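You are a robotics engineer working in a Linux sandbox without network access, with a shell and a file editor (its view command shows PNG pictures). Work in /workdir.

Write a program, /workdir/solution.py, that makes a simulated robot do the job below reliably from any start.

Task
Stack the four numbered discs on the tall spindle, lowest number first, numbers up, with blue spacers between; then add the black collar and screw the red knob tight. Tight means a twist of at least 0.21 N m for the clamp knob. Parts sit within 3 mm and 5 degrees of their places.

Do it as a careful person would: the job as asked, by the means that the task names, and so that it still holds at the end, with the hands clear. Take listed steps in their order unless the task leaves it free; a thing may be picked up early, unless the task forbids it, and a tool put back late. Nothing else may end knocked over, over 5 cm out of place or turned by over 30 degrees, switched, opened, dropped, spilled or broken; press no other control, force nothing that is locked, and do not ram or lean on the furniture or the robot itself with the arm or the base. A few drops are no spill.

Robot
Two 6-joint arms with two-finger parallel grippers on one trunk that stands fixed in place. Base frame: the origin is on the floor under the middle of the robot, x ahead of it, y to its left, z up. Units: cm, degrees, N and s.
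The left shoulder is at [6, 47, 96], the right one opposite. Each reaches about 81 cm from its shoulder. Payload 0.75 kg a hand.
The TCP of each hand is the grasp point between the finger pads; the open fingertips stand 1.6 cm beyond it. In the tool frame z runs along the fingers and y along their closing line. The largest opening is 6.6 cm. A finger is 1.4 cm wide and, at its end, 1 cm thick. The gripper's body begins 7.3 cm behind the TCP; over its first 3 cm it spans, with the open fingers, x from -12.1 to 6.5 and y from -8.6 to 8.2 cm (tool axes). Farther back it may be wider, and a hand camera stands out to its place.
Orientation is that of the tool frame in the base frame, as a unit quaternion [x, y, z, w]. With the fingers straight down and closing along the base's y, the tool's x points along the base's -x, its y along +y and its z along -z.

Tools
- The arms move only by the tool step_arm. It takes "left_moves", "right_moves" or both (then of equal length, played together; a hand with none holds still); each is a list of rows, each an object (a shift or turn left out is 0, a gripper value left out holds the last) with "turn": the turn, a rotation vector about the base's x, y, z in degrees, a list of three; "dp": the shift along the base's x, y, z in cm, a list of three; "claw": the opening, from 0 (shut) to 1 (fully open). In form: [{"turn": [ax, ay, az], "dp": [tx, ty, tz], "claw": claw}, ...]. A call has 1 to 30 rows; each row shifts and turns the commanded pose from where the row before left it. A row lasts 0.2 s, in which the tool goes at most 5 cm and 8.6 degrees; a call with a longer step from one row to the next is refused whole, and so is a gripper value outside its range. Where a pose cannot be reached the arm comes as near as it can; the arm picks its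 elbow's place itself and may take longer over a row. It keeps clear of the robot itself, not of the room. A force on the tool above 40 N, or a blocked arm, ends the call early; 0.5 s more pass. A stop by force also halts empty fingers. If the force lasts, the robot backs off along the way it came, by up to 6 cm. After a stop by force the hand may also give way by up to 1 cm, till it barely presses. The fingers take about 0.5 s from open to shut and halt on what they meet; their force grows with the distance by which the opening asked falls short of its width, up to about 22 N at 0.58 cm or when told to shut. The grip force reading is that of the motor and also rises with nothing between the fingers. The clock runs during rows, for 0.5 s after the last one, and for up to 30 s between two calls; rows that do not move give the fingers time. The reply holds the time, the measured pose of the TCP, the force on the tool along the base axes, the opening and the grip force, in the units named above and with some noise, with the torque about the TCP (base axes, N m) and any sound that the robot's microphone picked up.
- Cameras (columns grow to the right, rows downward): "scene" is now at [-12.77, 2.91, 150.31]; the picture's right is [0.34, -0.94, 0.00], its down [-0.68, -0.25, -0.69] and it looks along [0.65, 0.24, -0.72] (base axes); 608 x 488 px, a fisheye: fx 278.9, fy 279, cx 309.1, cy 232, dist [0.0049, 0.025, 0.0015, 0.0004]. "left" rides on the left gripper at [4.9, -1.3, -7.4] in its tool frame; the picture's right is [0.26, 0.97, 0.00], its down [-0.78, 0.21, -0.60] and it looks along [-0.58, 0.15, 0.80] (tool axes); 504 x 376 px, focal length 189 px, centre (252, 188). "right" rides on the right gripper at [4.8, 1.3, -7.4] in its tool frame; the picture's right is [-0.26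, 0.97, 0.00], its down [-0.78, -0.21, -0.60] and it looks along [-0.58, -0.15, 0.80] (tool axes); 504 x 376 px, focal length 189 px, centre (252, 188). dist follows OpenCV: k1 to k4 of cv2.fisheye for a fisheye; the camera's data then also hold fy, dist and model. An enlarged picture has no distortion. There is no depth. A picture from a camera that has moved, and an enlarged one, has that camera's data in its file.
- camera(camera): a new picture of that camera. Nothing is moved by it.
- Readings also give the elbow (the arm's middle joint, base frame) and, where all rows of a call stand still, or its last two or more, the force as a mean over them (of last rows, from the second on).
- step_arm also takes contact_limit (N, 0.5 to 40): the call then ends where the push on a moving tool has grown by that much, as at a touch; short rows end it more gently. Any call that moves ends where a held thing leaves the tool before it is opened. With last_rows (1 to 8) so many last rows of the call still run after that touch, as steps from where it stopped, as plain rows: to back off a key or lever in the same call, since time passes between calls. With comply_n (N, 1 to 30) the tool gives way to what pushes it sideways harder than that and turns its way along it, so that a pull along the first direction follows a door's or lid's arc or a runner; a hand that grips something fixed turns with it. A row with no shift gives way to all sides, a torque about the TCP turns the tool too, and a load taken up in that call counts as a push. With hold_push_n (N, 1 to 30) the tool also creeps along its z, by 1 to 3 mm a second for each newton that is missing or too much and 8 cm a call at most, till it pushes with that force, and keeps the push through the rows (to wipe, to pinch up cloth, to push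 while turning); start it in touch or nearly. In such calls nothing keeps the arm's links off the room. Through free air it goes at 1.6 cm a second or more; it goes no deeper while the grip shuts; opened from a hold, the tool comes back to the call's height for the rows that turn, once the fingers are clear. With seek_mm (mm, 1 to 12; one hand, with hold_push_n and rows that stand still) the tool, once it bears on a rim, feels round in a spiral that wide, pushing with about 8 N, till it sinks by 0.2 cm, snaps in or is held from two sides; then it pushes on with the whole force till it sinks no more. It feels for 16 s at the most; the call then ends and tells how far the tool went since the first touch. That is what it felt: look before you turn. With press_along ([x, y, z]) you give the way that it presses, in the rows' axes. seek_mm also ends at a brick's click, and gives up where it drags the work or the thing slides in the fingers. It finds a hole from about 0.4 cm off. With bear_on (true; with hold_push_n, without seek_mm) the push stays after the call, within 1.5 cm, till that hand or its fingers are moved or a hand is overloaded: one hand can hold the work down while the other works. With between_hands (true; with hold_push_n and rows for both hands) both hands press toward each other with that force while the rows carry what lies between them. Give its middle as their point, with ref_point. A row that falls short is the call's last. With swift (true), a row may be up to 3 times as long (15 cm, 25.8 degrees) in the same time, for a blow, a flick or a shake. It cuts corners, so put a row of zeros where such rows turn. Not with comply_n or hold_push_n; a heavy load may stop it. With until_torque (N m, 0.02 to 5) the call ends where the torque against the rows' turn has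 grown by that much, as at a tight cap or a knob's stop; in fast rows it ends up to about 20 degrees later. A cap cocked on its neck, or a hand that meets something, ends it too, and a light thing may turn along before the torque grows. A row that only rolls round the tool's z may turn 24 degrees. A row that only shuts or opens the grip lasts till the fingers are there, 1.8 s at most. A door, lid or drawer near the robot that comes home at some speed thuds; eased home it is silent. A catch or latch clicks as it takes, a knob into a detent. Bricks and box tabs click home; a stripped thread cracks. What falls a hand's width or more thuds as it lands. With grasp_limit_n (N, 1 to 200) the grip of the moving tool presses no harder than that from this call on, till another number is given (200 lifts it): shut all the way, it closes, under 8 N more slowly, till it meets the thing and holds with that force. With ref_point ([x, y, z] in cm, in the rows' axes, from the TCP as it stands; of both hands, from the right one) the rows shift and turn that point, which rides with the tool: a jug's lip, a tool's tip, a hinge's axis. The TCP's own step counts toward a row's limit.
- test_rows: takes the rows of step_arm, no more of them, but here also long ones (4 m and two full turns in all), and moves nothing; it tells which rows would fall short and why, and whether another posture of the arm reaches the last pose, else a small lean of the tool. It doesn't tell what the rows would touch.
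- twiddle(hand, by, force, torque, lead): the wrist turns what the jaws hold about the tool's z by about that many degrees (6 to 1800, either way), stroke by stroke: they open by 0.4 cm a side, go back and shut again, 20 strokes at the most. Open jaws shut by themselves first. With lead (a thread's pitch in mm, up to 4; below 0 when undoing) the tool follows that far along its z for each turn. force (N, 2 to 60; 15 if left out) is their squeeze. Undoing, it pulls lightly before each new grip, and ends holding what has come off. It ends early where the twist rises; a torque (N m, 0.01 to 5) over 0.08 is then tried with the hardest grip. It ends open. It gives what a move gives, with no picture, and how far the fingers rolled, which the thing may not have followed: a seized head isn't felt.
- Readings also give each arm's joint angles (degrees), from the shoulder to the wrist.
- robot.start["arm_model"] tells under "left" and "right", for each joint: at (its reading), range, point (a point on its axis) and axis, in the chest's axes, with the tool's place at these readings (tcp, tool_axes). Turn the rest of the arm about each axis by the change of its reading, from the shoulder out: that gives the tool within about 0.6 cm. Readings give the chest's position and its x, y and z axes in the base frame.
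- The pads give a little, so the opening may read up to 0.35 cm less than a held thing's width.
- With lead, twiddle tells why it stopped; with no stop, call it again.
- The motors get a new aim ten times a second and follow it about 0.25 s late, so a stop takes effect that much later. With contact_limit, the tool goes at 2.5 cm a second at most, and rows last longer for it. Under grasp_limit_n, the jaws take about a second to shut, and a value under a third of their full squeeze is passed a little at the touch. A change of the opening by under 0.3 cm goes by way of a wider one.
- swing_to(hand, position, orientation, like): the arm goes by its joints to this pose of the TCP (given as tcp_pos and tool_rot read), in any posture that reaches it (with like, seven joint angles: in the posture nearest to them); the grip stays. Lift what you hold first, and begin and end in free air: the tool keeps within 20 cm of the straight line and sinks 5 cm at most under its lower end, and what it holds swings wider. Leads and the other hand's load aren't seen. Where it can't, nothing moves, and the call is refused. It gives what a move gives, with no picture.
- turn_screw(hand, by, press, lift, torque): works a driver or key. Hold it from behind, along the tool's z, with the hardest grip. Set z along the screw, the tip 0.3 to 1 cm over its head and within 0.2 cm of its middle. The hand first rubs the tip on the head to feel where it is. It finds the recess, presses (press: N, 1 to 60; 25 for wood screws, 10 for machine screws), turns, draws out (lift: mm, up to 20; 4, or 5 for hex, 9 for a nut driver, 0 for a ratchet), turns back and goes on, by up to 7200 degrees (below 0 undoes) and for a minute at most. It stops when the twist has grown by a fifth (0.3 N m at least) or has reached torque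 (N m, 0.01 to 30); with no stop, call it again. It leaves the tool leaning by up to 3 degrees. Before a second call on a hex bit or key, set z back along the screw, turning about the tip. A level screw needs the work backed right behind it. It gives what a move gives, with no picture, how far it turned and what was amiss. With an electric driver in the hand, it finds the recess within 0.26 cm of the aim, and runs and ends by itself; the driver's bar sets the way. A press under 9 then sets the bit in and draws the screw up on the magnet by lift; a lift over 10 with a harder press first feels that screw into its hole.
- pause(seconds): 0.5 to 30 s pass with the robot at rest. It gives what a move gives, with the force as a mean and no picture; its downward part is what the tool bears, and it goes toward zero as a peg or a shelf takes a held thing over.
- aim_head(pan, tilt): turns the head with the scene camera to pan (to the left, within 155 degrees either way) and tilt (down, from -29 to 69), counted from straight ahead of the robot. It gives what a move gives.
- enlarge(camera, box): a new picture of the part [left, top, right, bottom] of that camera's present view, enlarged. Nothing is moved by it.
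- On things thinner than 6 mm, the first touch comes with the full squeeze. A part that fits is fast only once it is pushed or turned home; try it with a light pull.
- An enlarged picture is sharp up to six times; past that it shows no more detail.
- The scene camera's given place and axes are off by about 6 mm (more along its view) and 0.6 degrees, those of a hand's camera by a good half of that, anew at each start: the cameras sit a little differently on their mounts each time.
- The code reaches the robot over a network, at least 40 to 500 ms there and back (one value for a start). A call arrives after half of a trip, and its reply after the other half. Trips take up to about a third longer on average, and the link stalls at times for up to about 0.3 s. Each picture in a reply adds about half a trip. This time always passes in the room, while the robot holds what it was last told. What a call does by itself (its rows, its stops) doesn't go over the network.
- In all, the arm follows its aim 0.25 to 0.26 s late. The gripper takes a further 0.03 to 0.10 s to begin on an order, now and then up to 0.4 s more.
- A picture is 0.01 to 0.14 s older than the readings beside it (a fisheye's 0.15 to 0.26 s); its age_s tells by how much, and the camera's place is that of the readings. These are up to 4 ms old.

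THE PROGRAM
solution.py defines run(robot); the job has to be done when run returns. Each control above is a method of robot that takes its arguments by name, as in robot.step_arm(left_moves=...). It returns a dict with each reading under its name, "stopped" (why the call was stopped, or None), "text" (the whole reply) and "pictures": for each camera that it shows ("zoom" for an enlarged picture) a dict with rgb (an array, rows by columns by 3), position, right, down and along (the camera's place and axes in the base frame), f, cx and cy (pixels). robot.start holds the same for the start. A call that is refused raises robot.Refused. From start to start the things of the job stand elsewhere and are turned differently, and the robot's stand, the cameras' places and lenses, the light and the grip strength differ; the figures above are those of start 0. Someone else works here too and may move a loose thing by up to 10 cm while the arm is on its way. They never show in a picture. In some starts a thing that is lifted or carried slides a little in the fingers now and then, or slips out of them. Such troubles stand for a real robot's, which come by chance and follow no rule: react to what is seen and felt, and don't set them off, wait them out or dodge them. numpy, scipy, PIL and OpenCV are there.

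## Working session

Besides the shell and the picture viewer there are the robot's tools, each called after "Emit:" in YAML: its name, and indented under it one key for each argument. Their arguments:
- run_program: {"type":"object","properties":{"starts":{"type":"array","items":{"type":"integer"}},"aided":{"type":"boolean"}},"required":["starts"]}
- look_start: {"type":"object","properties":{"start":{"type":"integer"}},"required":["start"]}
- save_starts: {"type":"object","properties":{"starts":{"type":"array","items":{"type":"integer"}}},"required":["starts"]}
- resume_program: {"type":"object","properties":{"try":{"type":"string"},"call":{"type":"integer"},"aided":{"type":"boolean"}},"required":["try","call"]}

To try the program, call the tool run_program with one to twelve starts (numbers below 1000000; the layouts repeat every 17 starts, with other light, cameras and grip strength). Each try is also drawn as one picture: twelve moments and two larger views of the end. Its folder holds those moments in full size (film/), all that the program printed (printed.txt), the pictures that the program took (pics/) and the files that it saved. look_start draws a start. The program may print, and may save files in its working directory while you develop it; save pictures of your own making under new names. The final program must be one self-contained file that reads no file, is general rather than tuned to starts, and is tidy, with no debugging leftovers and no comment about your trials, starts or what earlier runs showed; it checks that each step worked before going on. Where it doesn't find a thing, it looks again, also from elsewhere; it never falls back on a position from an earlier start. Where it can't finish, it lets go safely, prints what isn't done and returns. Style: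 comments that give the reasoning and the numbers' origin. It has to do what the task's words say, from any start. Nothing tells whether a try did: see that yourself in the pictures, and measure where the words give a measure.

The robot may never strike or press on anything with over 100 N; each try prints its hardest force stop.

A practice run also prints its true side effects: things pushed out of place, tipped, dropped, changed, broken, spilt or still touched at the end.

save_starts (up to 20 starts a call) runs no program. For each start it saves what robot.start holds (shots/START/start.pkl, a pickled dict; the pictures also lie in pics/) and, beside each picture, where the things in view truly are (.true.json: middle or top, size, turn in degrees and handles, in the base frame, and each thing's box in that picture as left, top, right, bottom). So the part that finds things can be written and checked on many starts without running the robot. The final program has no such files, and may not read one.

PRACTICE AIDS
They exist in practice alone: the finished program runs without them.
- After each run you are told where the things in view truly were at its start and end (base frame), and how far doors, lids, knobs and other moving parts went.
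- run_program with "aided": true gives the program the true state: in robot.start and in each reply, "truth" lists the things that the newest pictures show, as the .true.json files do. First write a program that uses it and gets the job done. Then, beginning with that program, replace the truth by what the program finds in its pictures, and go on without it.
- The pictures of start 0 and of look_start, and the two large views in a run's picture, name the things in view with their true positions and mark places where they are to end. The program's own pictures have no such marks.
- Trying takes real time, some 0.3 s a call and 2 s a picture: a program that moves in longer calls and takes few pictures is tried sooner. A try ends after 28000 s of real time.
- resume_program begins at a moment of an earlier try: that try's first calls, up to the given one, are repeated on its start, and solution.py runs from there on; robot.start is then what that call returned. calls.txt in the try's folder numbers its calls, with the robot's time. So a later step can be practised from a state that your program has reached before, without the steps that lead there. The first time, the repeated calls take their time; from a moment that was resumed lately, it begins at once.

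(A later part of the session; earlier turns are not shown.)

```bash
                return
            raise Trouble(f"the {disc} is lost")
        self.finder.survey()
        # Only the right hand has room to hold a disc level over the spindle; far ones the left hand brings to it.
        way = self.planner.rack_way(self.right, disc)
        other = None if way and way.gap > 2 else self.planner.rack_way(self.left, disc)
        arm, way = (self.left, other) if other and (not way or other.gap > way.gap + 0.7) else (self.right, way)
        NOTE('plan',self,arm,disc,way and (way.gap,way.q))
        if way is None or way.gap < 0.3:
            raise Trouble(f"no hand can get at the {disc}")
        self.pick(arm, disc, way)
        if arm is self.left:
            self.hand_over(disc)
        self.stack(self.right)

    def hand_over(self, disc):
        left, right = self.left, self.right
        offer = self.planner.offer_way(disc)
        self.enter(left, offer)
        p, R = left.pose()
        disc.centre, disc.face = p + R @ disc.place, R @ disc.up
        way = self.planner.take_way(disc.centre, disc.face, disc)
        NOTE('take',self,right,disc,way and (way.gap,way.q))
        right.grip(DISC_OPENING)
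        self.enter(right, way)
        right.settle(*way.poses[1])
        self.close_on(right, disc)
        left.exit, right.exit = offer.poses[1:], []
        self.release(left, DISC_OPENING)
        self.room.park(left)

    def tighten(self):
        """Turn the knob down in strokes, 30 degrees at a time, watching the wrist's torque."""
        room, knob = self.room, self.room.stack[-1]
        # It sinks 0.45 cm on its way; the fingertips stay above the collar all the while.
        knob.centre[2] = room.top() - HEIGHT["knob"] / 2 + 0.2
        arm, stroke = self.planner.stroke(knob)
        p, R, _ = arm.true(stroke[0])
        way = room.way(arm, [(p - 5 * R[:, 2], R), (p, R)], opening(knob), knob)
        NOTE('stroke',self,arm,knob,len(stroke),stroke[0],stroke[-1])
        room.park(room.other(arm))
        arm.grip(opening(knob))
        room.travel(arm, arm.line(stroke[0], *way.poses[0], 2.0)[-1])
        torques = []
        while not self.tight:
            arm.exit = [way.poses[0]]
            arm.settle(p, R, 0.12)
            self.close_on(arm, knob)
            arm.held = None
            try:
                for k in range(0, len(stroke) - 1, 5):
                    arm.follow(stroke[k:k + 6])
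                    torques.append(arm.twist())
                    # While the knob runs free, the reading is the wrist's own friction.
                    free = np.median(torques[:20])
                    if len(torques) > 3 and torques[-1] - free > 0.15:
                        torques[-1] = np.mean([self.link.call("pause", seconds=0.5) and arm.twist() for _ in range(4)])
                    NOTE('twist',self,arm,knob,torques[-1]-free)
                    if len(torques) > 3 and (torques[-1] - free > FIRM or min(torques[-5:]) - free > TIGHT + 0.02):
                        self.tight = True
                        break
            finally:
                arm.exit = [(arm.pose()[0] + 5 * Z, arm.pose()[1])]
                arm.grip(opening(knob))
            if len(torques) > 150:       # twice the 6.5 turns that the free thread allows
                raise Trouble("the knob does not get tight")
            if not self.tight:
                arm.follow(stroke[::-1])
        room.park(arm)


def run(robot):
    job = Job(robot)
    try:
        job.run()
        print("The discs are stacked and the knob is tight.")
    except (Trouble, robot.Refused) as trouble:
        print(f"Not done: {trouble}. On the spindle: {', '.join(map(str, job.room.stack)) or 'nothing'}.")
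        with contextlib.suppress(Trouble, robot.Refused):
            job.let_go()
E
python3 - <<'E'
s=open('/workdir/src/c_room.py').read()
s=s.replace('''    def __init__(self, kind, centre, number=None):
        self.kind, self.centre, self.number = kind, np.array(centre, float), number
        self.axis = 0 if kind == "disc" else 2      # discs stand on edge in their racks
        self.face = -X if kind == "disc" else Z     # the side that is to end on top
''','''    def __init__(self, kind, centre, axis=2):
        self.kind, self.centre, self.number = kind, np.array(centre, float), None
        self.axis = axis                            # 0 for a disc that stands on edge in its rack
        self.face = Z if axis == 2 else -X          # the side that is to end on top
''')
open('/workdir/src/c_room.py','w').write(s)
s=open('/workdir/src/e_find.py').read()
s=s.replace('Thing("disc", centre) for','Thing("disc", centre, axis=0) for')
open('/workdir/src/e_find.py','w').write(s)
s=open('/workdir/src/g_job.py').read()
s=s.replace('room.foot + z * Z, axis=2)','room.foot + z * Z)')
open('/workdir/src/g_job.py','w').write(s)
E
cat > t2.py <<'E'
exec(open('lib.py').read())
def NOTE(*a): pass
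for n in (map(int,sys.argv[1:]) if sys.argv[1:] else range(17)):
    job=Job(Fake(pickle.load(open(f'/workdir/shots/{n}/start.pkl','rb')))); room=job.room; P=job.planner; S,T=truth(n); room.foot=S; t0=time.time()
    for a in(room.left,room.right): setq(a,np.array([0.0,-50,120,0,100,0]))
    discs=[Thing('disc',S+RACKS[i],0) for i in(2,1,0,3)]
    room.loose=discs+[Thing(k,c) for k,c in T if k!='disc']; out=[]
    room.stack=[Thing("disc", room.foot + z * Z) for z in (5.8, 8.2, 10.6, 13)]
    for th in room.loose[4:]:
        if np.linalg.norm(th.centre-S)<15:
            g,w=P.choose(th,lambda arm:P.table_way(arm,th,th.centre))
            if g is None or abs(g.lean)>30 or w.gap<.8:
                room.stack,keep=[],room.stack; g,w=P.choose(th,lambda arm:P.table_way(arm,th,th.centre)); out.append(f'SHIFT {th} {g and (g.arm.name[0],g.lean,round(w.gap,1))}'); th.centre=P.free_spots(th)[0]; room.stack=keep
    room.stack=[]
    def add(th):
        room.loose.remove(th); th.centre=np.r_[S[:2],room.top()+HEIGHT[th.kind]/2]; th.axis=2; room.stack.append(th)
    def part(kind):
        th=min([t for t in room.loose if t.kind==kind],key=lambda t:np.linalg.norm(t.centre-S)); g,w=P.direct(th,th.centre)
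        out.append(f'{kind[:2]} '+(f'{g.arm.name[0]}{g.lean} {w.gap:.1f}/{P.rod_way(g.arm,th).gap:.1f}' if g else 'RELAY')); add(th)
    for d in discs:
        w=P.rack_way(room.right,d); o=None if w and w.gap>2 else P.rack_way(room.left,d)
        arm,w=(room.left,o) if o and (not w or o.gap>w.gap+.7) else (room.right,w)
        p,R=w.poses[1]; d.place,d.up=(d.centre-p)@R,d.face@R; s=f'D {arm.name[0]} {w.gap:.1f} x{d.place[0]:.0f}'
        if arm is room.left:
            of=P.offer_way(d); setq(arm,of.q); tk=P.take_way(HANDOVER,-X,d); s+=f' take {tk.gap:.1f}'; p,R=tk.poses[1]; d.place,d.up=(HANDOVER-p)@R,d.face@R; setq(arm,np.array([0.0,-50,120,0,100,0]))
        r=P.rod_way(room.right,d); s+=f' rod {r.gap:.1f}@{r.poses[1][0][2]:.0f},{np.degrees(np.arctan2(*r.poses[0][1][1::-1,2])):.0f}'; out.append(s); add(d)
        part('collar' if d is discs[-1] else 'spacer')
    part('knob'); arm,st=P.stroke(room.stack[-1]); out.append(f'stroke {arm.name[0]} {6*len(st)-6} up{room.stack[-1].up[0]:.1f}')
    print(n,' | '.join(out),'%.0fs'%(time.time()-t0),flush=True)
E
(python3 t2.py 0 1 2 3 4 5 6 7 8 > o1.txt 2>&1 & python3 t2.py 9 10 11 12 13 14 15 16 > o2.txt 2>&1; wait); cat o1.txt o2.txt | sed 's/np.float64//g'
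```

```text
0 D l 5.6 x0 take 4.2 rod 2.2@90,63 | sp r15 2.7/1.1 | D l 5.6 x0 take 4.2 rod 2.2@90,63 | sp r15 4.2/2.1 | D r 2.2 x2 rod 2.4@91,63 | sp r15 4.8/2.1 | D l 5.6 x0 take 4.2 rod 2.4@94,63 | co l15 2.6/2.7 | kn r15 6.2/2.1 | stroke r 96 up-0.3 9s
1 D r 5.6 x0 rod 1.0@90,138 | sp r15 1.9/1.1 | D r 5.6 x-0 rod 1.2@90,93 | sp r0 4.0/2.1 | D r 5.6 x0 rod 2.2@91,93 | sp r0 6.8/2.1 | D r 5.3 x0 rod 2.4@94,123 | co r0 3.1/2.7 | kn r0 5.3/2.1 | stroke r 282 up0.0 7s
2 SHIFT collar None | D r 5.5 x0 rod 2.2@90,138 | sp r15 3.0/1.1 | D l 5.6 x0 take 4.2 rod 2.2@90,138 | sp r0 4.0/2.1 | D r 5.6 x0 rod 2.4@91,138 | sp r0 3.4/2.1 | D r 4.4 x0 rod 2.4@94,123 | co r0 6.1/2.7 | kn r0 11.0/2.1 | stroke r 282 up0.0 14s
3 SHIFT knob ('r', 30, (1.0)) | D r 5.0 x-0 rod 2.2@90,18 | sp r15 3.2/1.1 | D l 5.6 x0 take 4.2 rod 2.2@90,18 | sp r0 5.2/2.1 | D r 5.6 x0 rod 2.4@91,63 | sp r0 10.5/2.1 | D l 5.6 x0 take 4.2 rod 2.4@94,108 | co r0 5.3/2.7 | kn r0 3.5/2.1 | stroke r 282 up0.0 11s
4 SHIFT collar ('r', 0, (0.8)) | D r 5.4 x-0 rod 2.2@90,3 | sp r15 2.1/1.1 | D r 3.7 x-0 rod 2.2@90,3 | sp r0 2.9/2.1 | D r 5.6 x0 rod 2.4@91,63 | sp r0 5.9/2.1 | D r 4.6 x0 rod 2.4@94,108 | co r0 4.0/2.7 | kn r0 5.7/2.1 | stroke r 282 up0.0 10s
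5 D r 2.5 x0 rod 1.6@90,108 | sp r15 3.0/1.1 | D l 5.6 x0 take 4.2 rod 1.6@90,108 | sp r0 4.0/2.1 | D r 5.0 x-0 rod 2.4@91,93 | sp r0 8.2/2.1 | D l 5.3 x0 take 4.2 rod 2.4@94,108 | co r0 3.1/2.7 | kn r0 6.1/2.1 | stroke r 282 up0.0 10s
6 SHIFT collar None | D r 3.2 x0 rod 2.2@90,123 | sp r15 3.0/1.1 | D l 5.6 x0 take 4.2 rod 2.2@90,123 | sp r0 3.5/2.1 | D r 3.9 x0 rod 2.4@91,123 | sp r0 7.5/2.1 | D l 5.6 x0 take 4.2 rod 2.4@94,123 | co r0 7.3/2.7 | kn r0 3.1/2.1 | stroke r 282 up0.0 15s
7 D r 5.6 x0 rod 2.2@90,123 | sp r15 2.8/1.1 | D r 3.7 x-0 rod 2.2@90,123 | sp r0 4.3/2.1 | D r 5.6 x0 rod 2.4@91,123 | sp r0 5.6/2.1 | D r 5.0 x0 rod 2.4@94,123 | co r15 1.0/2.7 | kn r30 2.5/2.1 | stroke r 282 up0.0 11s
8 D r 5.5 x0 rod 2.2@90,123 | sp r15 3.0/1.1 | D r 3.1 x1 rod 2.2@90,123 | sp r0 9.8/2.1 | D r 5.6 x0 rod 2.4@91,123 | sp r0 5.9/2.1 | D r 4.6 x0 rod 2.4@94,123 | co r15 2.5/2.7 | kn r0 3.5/2.1 | stroke r 282 up0.0 6s
9 D r 5.5 x0 rod 2.2@90,123 | sp r15 3.0/1.1 | D r 3.1 x1 rod 2.2@90,123 | sp r0 6.2/2.1 | D r 5.6 x0 rod 2.4@91,123 | sp r0 10.5/2.1 | D r 4.6 x0 rod 2.4@94,123 | co r0 3.3/2.7 | kn r0 0.9/2.1 | stroke r 282 up0.0 9s
10 SHIFT knob ('l', 15, (0.7)) | D r 3.2 x0 rod 2.2@90,33 | sp r15 3.2/1.1 | D l 5.6 x0 take 4.2 rod 1.9@90,63 | sp r0 5.6/2.1 | D r 3.9 x0 rod 2.4@91,63 | sp r0 9.3/2.1 | D l 5.6 x0 take 4.2 rod 2.4@94,63 | co r15 3.1/2.7 | kn r0 7.4/2.1 | stroke r 282 up0.0 13s
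11 SHIFT knob ('r', 0, (1.7)) | D r 5.6 x0 rod 2.2@90,138 | sp r15 3.0/1.1 | D r 5.6 x-0 rod 2.2@90,138 | sp r0 3.7/2.1 | D r 5.6 x0 rod 2.4@91,123 | sp r0 6.0/2.1 | D r 5.3 x0 rod 2.4@94,123 | co r0 3.5/2.7 | kn r0 3.5/2.1 | stroke r 282 up0.0 9s
12 D r 5.6 x0 rod 2.2@90,108 | sp r15 3.0/1.1 | D r 5.6 x-0 rod 2.2@90,108 | sp r0 3.3/2.1 | D r 5.6 x0 rod 2.4@91,108 | sp r0 5.9/2.1 | D r 5.3 x0 rod 2.4@94,123 | co r0 4.9/2.7 | kn r0 12.3/2.1 | stroke r 282 up0.0 8s
13 D r 2.9 x3 rod 2.4@90,3 | sp r15 3.0/1.1 | D l 5.6 x0 take 4.2 rod 2.2@90,33 | sp r15 3.4/2.1 | D r 2.8 x1 rod 2.3@91,93 | sp r15 3.7/2.1 | D l 5.5 x0 take 4.2 rod 2.4@94,108 | co r15 3.4/2.7 | kn r15 7.6/2.1 | stroke r 162 up-0.3 9s
14 D r 5.0 x-0 rod 2.2@90,123 | sp r15 3.0/1.1 | D l 5.6 x0 take 4.2 rod 2.2@90,123 | sp r0 4.3/2.1 | D r 5.0 x-0 rod 2.4@91,123 | sp r0 5.2/2.1 | D l 5.6 x0 take 4.2 rod 2.4@94,123 | co r0 12.9/2.7 | kn r30 2.2/2.1 | stroke r 282 up0.0 12s
15 SHIFT knob ('l', 0, (0.4)) | D r 5.3 x0 rod 2.2@90,138 | sp r15 3.0/1.1 | D l 5.6 x0 take 4.2 rod 2.2@90,138 | sp r0 3.7/2.1 | D r 5.6 x0 rod 2.4@91,123 | sp r0 8.7/2.1 | D l 5.6 x0 take 4.2 rod 2.4@94,123 | co r15 2.7/2.7 | kn r0 5.7/2.1 | stroke r 282 up0.0 16s
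16 D r 5.5 x0 rod 2.2@90,123 | sp r15 3.2/1.1 | D r 3.1 x1 rod 2.2@90,123 | sp r0 6.0/2.1 | D r 5.6 x0 rod 2.4@91,123 | sp r0 6.9/2.1 | D r 4.6 x0 rod 2.4@94,123 | co r15 2.3/2.7 | kn r0 10.6/2.1 | stroke r 282 up0.0 9s
```

```bash
cd /workdir && cat build.sh resume.sh && wc -l src/* && cat src/a_geom.py src/b_arm.py
```

```text
#!/bin/bash
# build.sh [extra dev files]: solution.py = src/[a-h]_*.py + extras
cd /workdir; cat src/[a-h]_*.py "$@" > solution.py; python3 -m py_compile solution.py && wc -l solution.py
#!/bin/bash
# resume.sh CKFILE dev files...
cd /workdir; ck=$1; shift; cat src/[a-h]_*.py src/x0.py "$@" > solution.py; echo "STATE='$(base64 -w0 $ck)'; CALLS[0]=$(basename $ck | cut -d_ -f2)" >> solution.py; python3 -m py_compile solution.py && wc solution.py
  194 src/a_geom.py
  236 src/b_arm.py
  208 src/c_room.py
  244 src/d_see.py
  162 src/e_find.py
  147 src/f_plan.py
  312 src/g_job.py
   31 src/x0.py
   34 src/x3.py
   12 src/x4.py
 1580 total
import collections
import contextlib
import copy
import itertools

import cv2
import numpy as np
from scipy.linalg import block_diag
from scipy.optimize import least_squares
from scipy.spatial.distance import cdist
from scipy.spatial.transform import Rotation

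X, Y, Z = np.eye(3)
RANDOM = np.random.default_rng(0)


class Trouble(Exception):
    """A step did not work; the text says which."""


def unit(v):
    v = np.asarray(v, float)
    return v / np.linalg.norm(v, axis=-1, keepdims=True)


def rot(degrees):
    """Matrix (or matrices) of a rotation vector."""
    return Rotation.from_rotvec(degrees, degrees=True).as_matrix()


def rotvec(R):
    return Rotation.from_matrix(R).as_rotvec(degrees=True)


def heading(degrees):
    return np.array([np.cos(np.radians(degrees)), np.sin(np.radians(degrees)), 0.0])


def frame(z, y):
    """Tool axes from the fingers' direction and the closing line."""
    z = unit(z)
    x = unit(np.cross(y, z))
    return np.column_stack([x, np.cross(z, x), z])


def segment(a, b, n):
    """Points and tangents of a straight edge."""
    return np.linspace(a, b, n), np.tile(unit(np.subtract(b, a)), (n, 1))


def circle(centre, axis, radius, n=60):
    """Points and tangents of a circular edge, anticlockwise about its axis."""
    u = unit(np.cross(axis, [0.6, 0.7, 0.1]))
    a = np.linspace(0, 2 * np.pi, n, endpoint=False)[:, None]
    out = np.cos(a) * u + np.sin(a) * np.cross(axis, u)
    return centre + radius * out, np.cross(axis, out)


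def join(*edges):
    return tuple(np.concatenate(part) for part in zip(*edges))


def sample(image, uv):
    """Picture values at any array of places; NaN outside the picture."""
    if not uv.size:
        return np.zeros(uv.shape[:-1] + image.shape[2:])
    places = np.clip(uv, -9, 9999).reshape(-1, uv.shape[-2], 2).astype(np.float32)
    out = cv2.remap(image, places, None, cv2.INTER_LINEAR, borderMode=cv2.BORDER_CONSTANT, borderValue=(np.nan,) * 3)
    return out.reshape(uv.shape[:-1] + image.shape[2:])


def grid(*axes):
    return np.stack(np.meshgrid(*axes), -1).reshape(-1, len(axes))


class View:
    """A pinhole picture with its camera's pose (R: columns right, down, along)."""

    def __init__(self, picture):
        self.rgb = np.asarray(picture["rgb"])[..., :3].astype(np.float32)
        self.C = np.array(picture["position"], float)
        self.R = Rotation.from_matrix(np.column_stack([picture[k] for k in ("right", "down", "along")])).as_matrix()
        self.f = picture["f"]
        self.centre = np.array([picture["cx"], picture["cy"]]) - 0.5    # pixel indices count from a pixel's middle
        # The logarithm makes contrast independent of exposure; the offset keeps the grain in black areas down.
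        self.tone = self.whole = np.log(cv2.GaussianBlur(self.rgb.mean(2), (0, 0), 0.8) + 20)

    def but(self, **changes):
        other = copy.copy(self)
        other.__dict__.update(changes)
        return other

    def moved(self, by):
        """The same picture, its camera turned about itself (by[:3]) and shifted (by[3:])."""
        return self.but(R=rot(by[:3]) @ self.R, C=self.C + by[3:])

    def project(self, points):
        q = (points - self.C) @ self.R
        return self.centre + self.f * q[..., :2] / np.maximum(q[..., 2:], 1e-3)

    def ray(self, uv):
        d = (np.asarray(uv, float) - self.centre) / self.f
        return unit(d @ self.R[:, :2].T + self.R[:, 2])

    def hit(self, uv, level, axis=2):
        """Where the rays through uv meet the plane with that coordinate."""
        d = self.ray(uv)
        return self.C + d * ((level - self.C[axis]) / d[..., axis:axis + 1])

    def scale(self, point):
        """Pixels to a centimetre at that point."""
        return self.f / max((point - self.C) @ self.R[:, 2], 3)

    def without(self, bodies):
        """The picture with convex bodies, each given by points on it, blanked out."""
        mask = np.zeros(self.tone.shape, np.uint8)
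        for points in bodies:
            points = points[(points - self.C) @ self.R[:, 2] > 0.3]
            if len(points) > 2:
                cv2.fillConvexPoly(mask, cv2.convexHull(np.clip(self.project(points), -3e4, 3e4).astype(np.int32)), 1)
        return self.but(tone=np.where(mask, np.float32(np.nan), self.tone))

    def shows(self, points):
        return np.isfinite(sample(self.tone, self.project(points)))

    def normals(self, points, tangents):
        """Places of edge points and the unit normals there (to the tangent's right as the picture is seen)."""
        uv = self.project(points)
        t = self.project(points + 0.01 * tangents) - uv
        return uv, t[..., ::-1] * [-1, 1] / (np.linalg.norm(t, axis=-1, keepdims=True) + 1e-9)

    def contrast(self, points, tangents, width):
        """Rise in tone across edges, over that many pixels to each side."""
        uv, n = self.normals(points, tangents)
        return np.nan_to_num(sample(self.tone, uv + width * n) - sample(self.tone, uv - width * n))

    def edges(self, points, tangents, reach, sign=0):
        """The best edge within reach (pixels) across each point: its place, its normal and whether there is one."""
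        uv, n = self.normals(points, tangents)
        t = np.arange(-reach - 1.5, reach + 1.6, 0.5)
        line = uv[:, None] + t[:, None] * n[:, None]
        along = n[:, None, ::-1] * [1, -1]
        profile = sum(sample(self.tone, line + k * along) for k in (-1.5, 0, 1.5)) / 3
        slope = profile[:, 4:] - profile[:, :-4]
        sign = np.broadcast_to(sign, len(uv))[:, None]
        slope = np.where(sign == 0, np.abs(slope), slope * sign)
        peak = (slope[:, 1:-1] >= slope[:, :-2]) & (slope[:, 1:-1] > slope[:, 2:])
        slope = np.nan_to_num(slope)
        # Among clear edges the nearer one wins: strength counts by its root only.
        merit = peak * np.sqrt(np.clip(slope[:, 1:-1], 0, None)) * np.exp(-0.7 * (t[3:-3] / reach) ** 2)
        i, row = merit.argmax(1), np.arange(len(uv))
        a, b, c = slope[row, i], slope[row, i + 1], slope[row, i + 2]
        offset = t[i + 3] + 0.25 * (a - c) / np.minimum(a - 2 * b + c, -1e-9)
        found = (merit.max(1) > 0) & (b > 0.03)
        return uv + np.where(found, offset, 0)[:, None] * n, n, found


def search(scores, spread, tries=3000):
    """Best offset by rounds of random tries, one round a scoring function; spread is the root of their covariance."""
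    z = 1.2 * RANDOM.normal(size=(3 * tries, len(spread)))
    for score in scores:
        best = z[np.argsort(0.5 * (z * z).sum(1) - score(z @ spread.T))[:tries // 40]]
        # Differences between good tries are steps of the right size along the right directions.
        a, b, c = best[RANDOM.integers(len(best), size=(3, tries))]
        z = np.vstack([best, a + RANDOM.uniform(0, 0.6, (tries, 1)) * (b - c)])
    return spread @ best[0]


Fit = collections.namedtuple("Fit", "x covariance hits")


def fit_edges(model, spread, reaches, start=None, noise=0.4):
    """Fit offsets so that modelled edges fall on those in the pictures.

    model(x) lists (view, points, tangents, sign of the contrast or 0). spread is the root of the offsets' covariance.
    The covariance returned is that of the edges alone; hits counts, for each curve, the points that lie on an edge.
    """
    z = np.zeros(len(spread)) if start is None else np.linalg.solve(spread, start)
    for reach in reaches:
        seen = [view.edges(points, tangents, reach, sign) for view, points, tangents, sign in model(spread @ z)]

        def misses(z):
            return [((curve[0].project(curve[1]) - uv) * n).sum(1)[found]
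                    for curve, (uv, n, found) in zip(model(spread @ z), seen)]

        def residuals(z):
            r = np.concatenate(misses(z)) / max(noise, reach / 5)
            # Cauchy's loss, so that wrong edges lose their pull; the prior stays quadratic.
            return np.r_[z, np.sign(r) * np.sqrt(np.log1p(r * r))]

        result = least_squares(residuals, z, max_nfev=12)
        z, slopes = result.x, result.jac[len(z):]
    covariance = spread @ np.linalg.inv(slopes.T @ slopes + 1e-4 * np.eye(len(z))) @ spread.T
    return Fit(spread @ z, covariance, np.array([np.sum(np.abs(m) < 2.5 * noise) for m in misses(z)]))


# ---------------------------------------------------------------- arms

# Link lengths, the upper arm's kink and the joint ranges are those of robot.start["arm_model"]. The ranges are drawn
# in a little, and the elbow stays 9 degrees short of straight, where the arm would lose a direction.
UPPER, KINK, FORE, HAND = 30.585, 11.23, 30.0, 20.0
LOW = np.array([-170, -98, 20, -170, -100, -170])
HIGH = np.array([170, 68, 150, 170, 121, 170])
OPEN = 6.6

# What the readings do not know, with its likely size: the zero of each joint (degrees; the stated 2 to 6 lie mostly in
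# the wrist), the camera's place (cm) and turn (degrees) on the tool, and the shift (cm) and tilt (degrees) of the arm's
# base against the table. Camera poses follow this model to within FLEX (turn in degrees, place in cm).
ERRORS = np.array([1, 0.6, 0.6, 3, 2.5, 3] + [0.4] * 3 + [0.35] * 3 + [1.2, 1.0, 0.15] + [0.35] * 2)
FLEX = np.array([0.08] * 3 + [0.04] * 3)


def about(axis, degrees):
    """Rotation about a coordinate axis (quicker than rot)."""
    c, s = np.cos(np.radians(degrees)), np.sin(np.radians(degrees))
    if axis == "x":
        return np.array([[1, 0, 0], [0, c, -s], [0, s, c]])
    return np.array([[c, 0, s], [0, 1, 0], [-s, 0, c]] if axis == "y" else [[c, -s, 0], [s, c, 0], [0, 0, 1]])


class Link:
    """The robot, with its latest readings."""

    def __init__(self, robot):
        self.robot, self.last = robot, dict(robot.start)

    def call(self, name, **arguments):
        reply = getattr(self.robot, name)(**arguments)
        self.last.update(reply)
        return reply


class Arm:
    """One arm, commanded by true poses. Postures (q) are joint angles as they are read."""

    def __init__(self, link, name):
        self.link, self.name, self.side = link, name, 1 if name == "left" else -1
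        self.shoulder = np.array([6.0, 47.0 * self.side, 96.0])
        self.errors = np.zeros(len(ERRORS))
        self.doubt = np.diag(ERRORS ** 2)   # their covariance
        self.sightings = []
        self.aim = self.read()              # the commanded pose, which the robot does not report
        self.way = np.zeros(6)              # which way each joint was last driven
        self.learnt = np.zeros((2, 6))      # lag beyond the friction model, for either way
        self.held = None                    # the Thing in its fingers
        self.exit = []                      # poses that lead from where it works back into free air

    def read(self):
        last = self.link.last
        return np.array(last[self.name + "_tcp_pos"]), Rotation.from_quat(last[self.name + "_tool_rot"]).as_matrix()

    def true(self, q, errors=None):
        """TCP, tool axes and elbow as they truly lie in that posture."""
        errors = self.errors if errors is None else errors
        p, R, elbow = self.forward(q + errors[:6])
        tilt, base = self.base(errors)
        return base + tilt @ p, tilt @ R, base + tilt @ elbow

    def base(self, errors):
        tilt = about("x", errors[15]) @ about("y", errors[16])
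        return tilt, self.shoulder + errors[12:15] - tilt @ self.shoulder

    def pose(self):
        return self.true(self.joints())[:2]

    def width(self):
        return self.link.last[self.name + "_width"]

    def joints(self):
        """Joint angles, refined from the tool's pose, which is reported more finely than they are."""
        coarse = np.delete(self.link.last[self.name + "_joint angles"], 2)
        fine = [q for q in self.inverse(*self.read()) if np.abs(q - coarse).max() < 1.5]
        return fine[0] if fine else coarse

    def forward(self, q):
        """TCP, tool axes and elbow as the readings would give them."""
        m = -self.side
        base = about("z", m * q[0])
        elbow = self.shoulder + UPPER * (base @ about("y", q[1] + KINK))[:, 2]
        fore = base @ about("y", q[1] + q[2])
        R = fore @ about("z", m * q[3]) @ about("y", q[4]) @ about("z", m * q[5])
        return elbow + FORE * fore[:, 2] + HAND * R[:, 2], R, elbow

    def inverse(self, p, R):
        """Both wrist postures, elbow up, for a pose in the readings' frame."""
        m = -self.side
        w = p - HAND * R[:, 2] - self.shoulder
        d = np.linalg.norm(w)
        if not 5 < d < UPPER + FORE:
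            return []
        waist = np.degrees(np.arctan2(w[1], w[0]))
        lift = np.degrees(np.arccos(w[2] / d) - np.arccos((UPPER ** 2 + d * d - FORE ** 2) / (2 * UPPER * d))) - KINK
        bend = np.degrees(np.arccos((d * d - UPPER ** 2 - FORE ** 2) / (2 * UPPER * FORE))) + KINK
        M = (about("z", waist) @ about("y", lift + bend)).T @ R
        a, b, c = np.degrees([np.arctan2(M[1, 2], M[0, 2]), np.arccos(np.clip(M[2, 2], -1, 1)),
                              np.arctan2(M[2, 1], -M[2, 0])])
        return [(np.array([m * waist, lift, bend, m * a + k, s * b, m * c + k]) + 180) % 360 - 180
                for k, s in ((0, 1), (180, -1))]

    def postures(self, p, R, slack=0):
        """The postures within the joints' ranges for a true pose."""
        tilt, base = self.base(self.errors)
        options = [(q - self.errors[:6] + 180) % 360 - 180 for q in self.inverse((p - base) @ tilt, tilt.T @ R)]
        return [q for q in options if np.all(q > LOW - slack) and np.all(q < HIGH + slack)]

    def line(self, q, p, R, step, slack=0, before=()):
        """Postures along a straight move from q to a true pose, step cm apart; None if the arm cannot follow it."""
        p0, R0, _ = self.true(q)
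        turn = rotvec(R @ R0.T)
        n = int(np.ceil(max(np.linalg.norm(p - p0) / step, np.linalg.norm(turn) / (2.5 * step), 1)))
        path = [*before, q]
        for k in range(1, n + 1):
            options = [q for q in self.postures(p0 + (p - p0) * k / n, rot(turn * k / n) @ R0, slack)
                       if np.abs(q - path[-1]).max() < 10 + 10 * step]
            if not options:
                return None
            path.append(options[0])
        return path

    def camera(self, q, given, errors=None):
        """True place and axes of the hand's camera, from those that the readings give for it in posture q."""
        errors = self.errors if errors is None else errors
        p0, R0, _ = self.forward(q)
        p, R, _ = self.true(q, errors)
        return p + R @ (R0.T @ (given[0] - p0) + errors[6:9]), R @ rot(errors[9:12]) @ R0.T @ given[1]

    def camera_offset(self, q, given, C, R, errors):
        """Turn and shift from a camera pose to that which these errors would give."""
        place, axes = self.camera(q, given, errors)
        return np.r_[rotvec(axes @ R.T), place - C]

    def camera_spread(self, q, given):
        """Root of the covariance of the camera's pose."""
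        C, R = self.camera(q, given)
        J = np.column_stack([self.camera_offset(q, given, C, R, self.errors + 0.01 * e) / 0.01
                             for e in np.eye(len(ERRORS))])
        return np.linalg.cholesky(J @ self.doubt @ J.T + 4 * np.diag(FLEX ** 2))

    def calibrate(self, q, given, C, R, covariance):
        """Add a camera pose that was measured against the table, and fit the errors to all of them."""
        self.sightings.append((q, given, C, R, np.linalg.inv(np.linalg.cholesky(covariance + np.diag(FLEX ** 2)))))

        def residuals(errors):
            r = np.concatenate([weight @ self.camera_offset(*seen, errors) for *seen, weight in self.sightings])
            return np.r_[errors / ERRORS, 2 * np.sign(r) * np.sqrt(np.log1p(r * r / 4))]

        result = least_squares(residuals, self.errors, x_scale=ERRORS)
        self.errors, self.doubt = result.x, np.linalg.inv(result.jac.T @ result.jac)

    def lag(self, q, way):
        """Command minus angle at which each joint just moves that way (0: the middle of its dead band).

        Measured by ramping each joint to and fro. The shoulder's and elbow's friction grows with the weight they
        bear, and nearly cancels their sag on the way down.
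        """
        p, R, elbow = self.forward(q)
        reach = np.linalg.norm((p - 0.5 * HAND * R[:, 2] - self.shoulder)[:2])
        minus = np.array([-0.17, -0.45 - 0.042 * reach, -0.87, -0.15, -0.15, -0.2]) + self.learnt[0]
        plus = np.array([0.17, -0.1, 0.15, 0.2, 0.25, 0.2]) + self.learnt[1]
        return (plus + minus) / 2 + way * (plus - minus) / 2

    def learn(self, before, target):
        """Put part of what a joint missed its target by into its lag, if it did move."""
        now = self.joints()
        for j in range(6):
            if self.way[j] * (now[j] - before[j]) > 0.3:
                side = int(self.way[j] > 0)
                self.learnt[side, j] = np.clip(self.learnt[side, j] + 0.35 * (target[j] - now[j]), -0.6, 0.6)

    def play(self, rows):
        for k in range(0, len(rows), 30):
            self.check(self.link.call("step_arm", **{self.name + "_moves": rows[k:k + 30]}))

    def check(self, reply):
        """After a stop the command is no longer known; a swing to where the arm stands makes it so again."""
        if reply["stopped"]:
            self.aim = self.read()
            with contextlib.suppress(self.link.robot.Refused):
                self.swing_to(self.joints())
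            raise Trouble(f"the {self.name} arm was stopped ({reply['stopped']})")

    def follow(self, path):
        """Through postures that lie one row apart, each joint led by its lag."""
        rows = []
        for a, b in zip(path, path[1:]):
            # A joint with next to nothing to do rests mid-band, where the command's scatter cannot move it.
            self.way = np.sign(b - a) * (np.abs(b - a) * (len(path) - 1) > [0.02, 0.03, 0.04, 0.06, 0.06, 0.15])
            p, R, _ = self.forward(b + self.lag(b, self.way))
            rows.append({"dp": (p - self.aim[0]).tolist(), "turn": rotvec(R @ self.aim[1].T).tolist()})
            self.aim = p, R
        self.play(rows)

    def glide(self, p, R, step=1.0, free=True):
        """Straight to a true pose at step cm a row. Only moves through free air tell about the joints' lag."""
        path = self.line(self.joints(), p, R, step, slack=4)
        if path is None:
            raise Trouble(f"the {self.name} arm cannot reach that far")
        self.follow(path)
        if free:
            self.learn(path[0], path[-1])

    def settle(self, p, R, within=0.1, tries=4):
        """Repeat a move until the readings are there; the scatter of a single one is about a millimetre."""
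        for _ in range(tries):
            now, axes = self.pose()
            if np.linalg.norm(now - p) < within and np.linalg.norm(rotvec(R @ axes.T)) < 0.3 + 4 * within:
                return
            self.glide(p, R)
        if np.linalg.norm(self.pose()[0] - p) > 0.5:
            raise Trouble(f"something holds the {self.name} hand back")

    def leave(self):
        while self.exit:
            self.glide(*self.exit.pop(0), free=False)

    def swing_to(self, q):
        way = np.sign(q - self.joints())
        p, R, _ = self.forward(q + self.lag(q, way))
        reply = self.link.call("swing_to", hand=self.name, position=p.tolist(),
                               orientation=Rotation.from_matrix(R).as_quat().tolist(), like=np.insert(q, 2, 0).tolist())
        self.aim, self.way = (p, R), way
        return reply

    def grip(self, *widths):
        """To an opening, or slowly through several."""
        self.play([{"claw": float(np.clip(width / OPEN, 0, 1))} for width in widths] + [{}])

    def twist(self):
        """The torque with which the wrist turns the tool clockwise, as seen along the fingers."""
        return -np.dot(self.link.last[self.name + "_moment"], self.read()[1][:, 2])
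```

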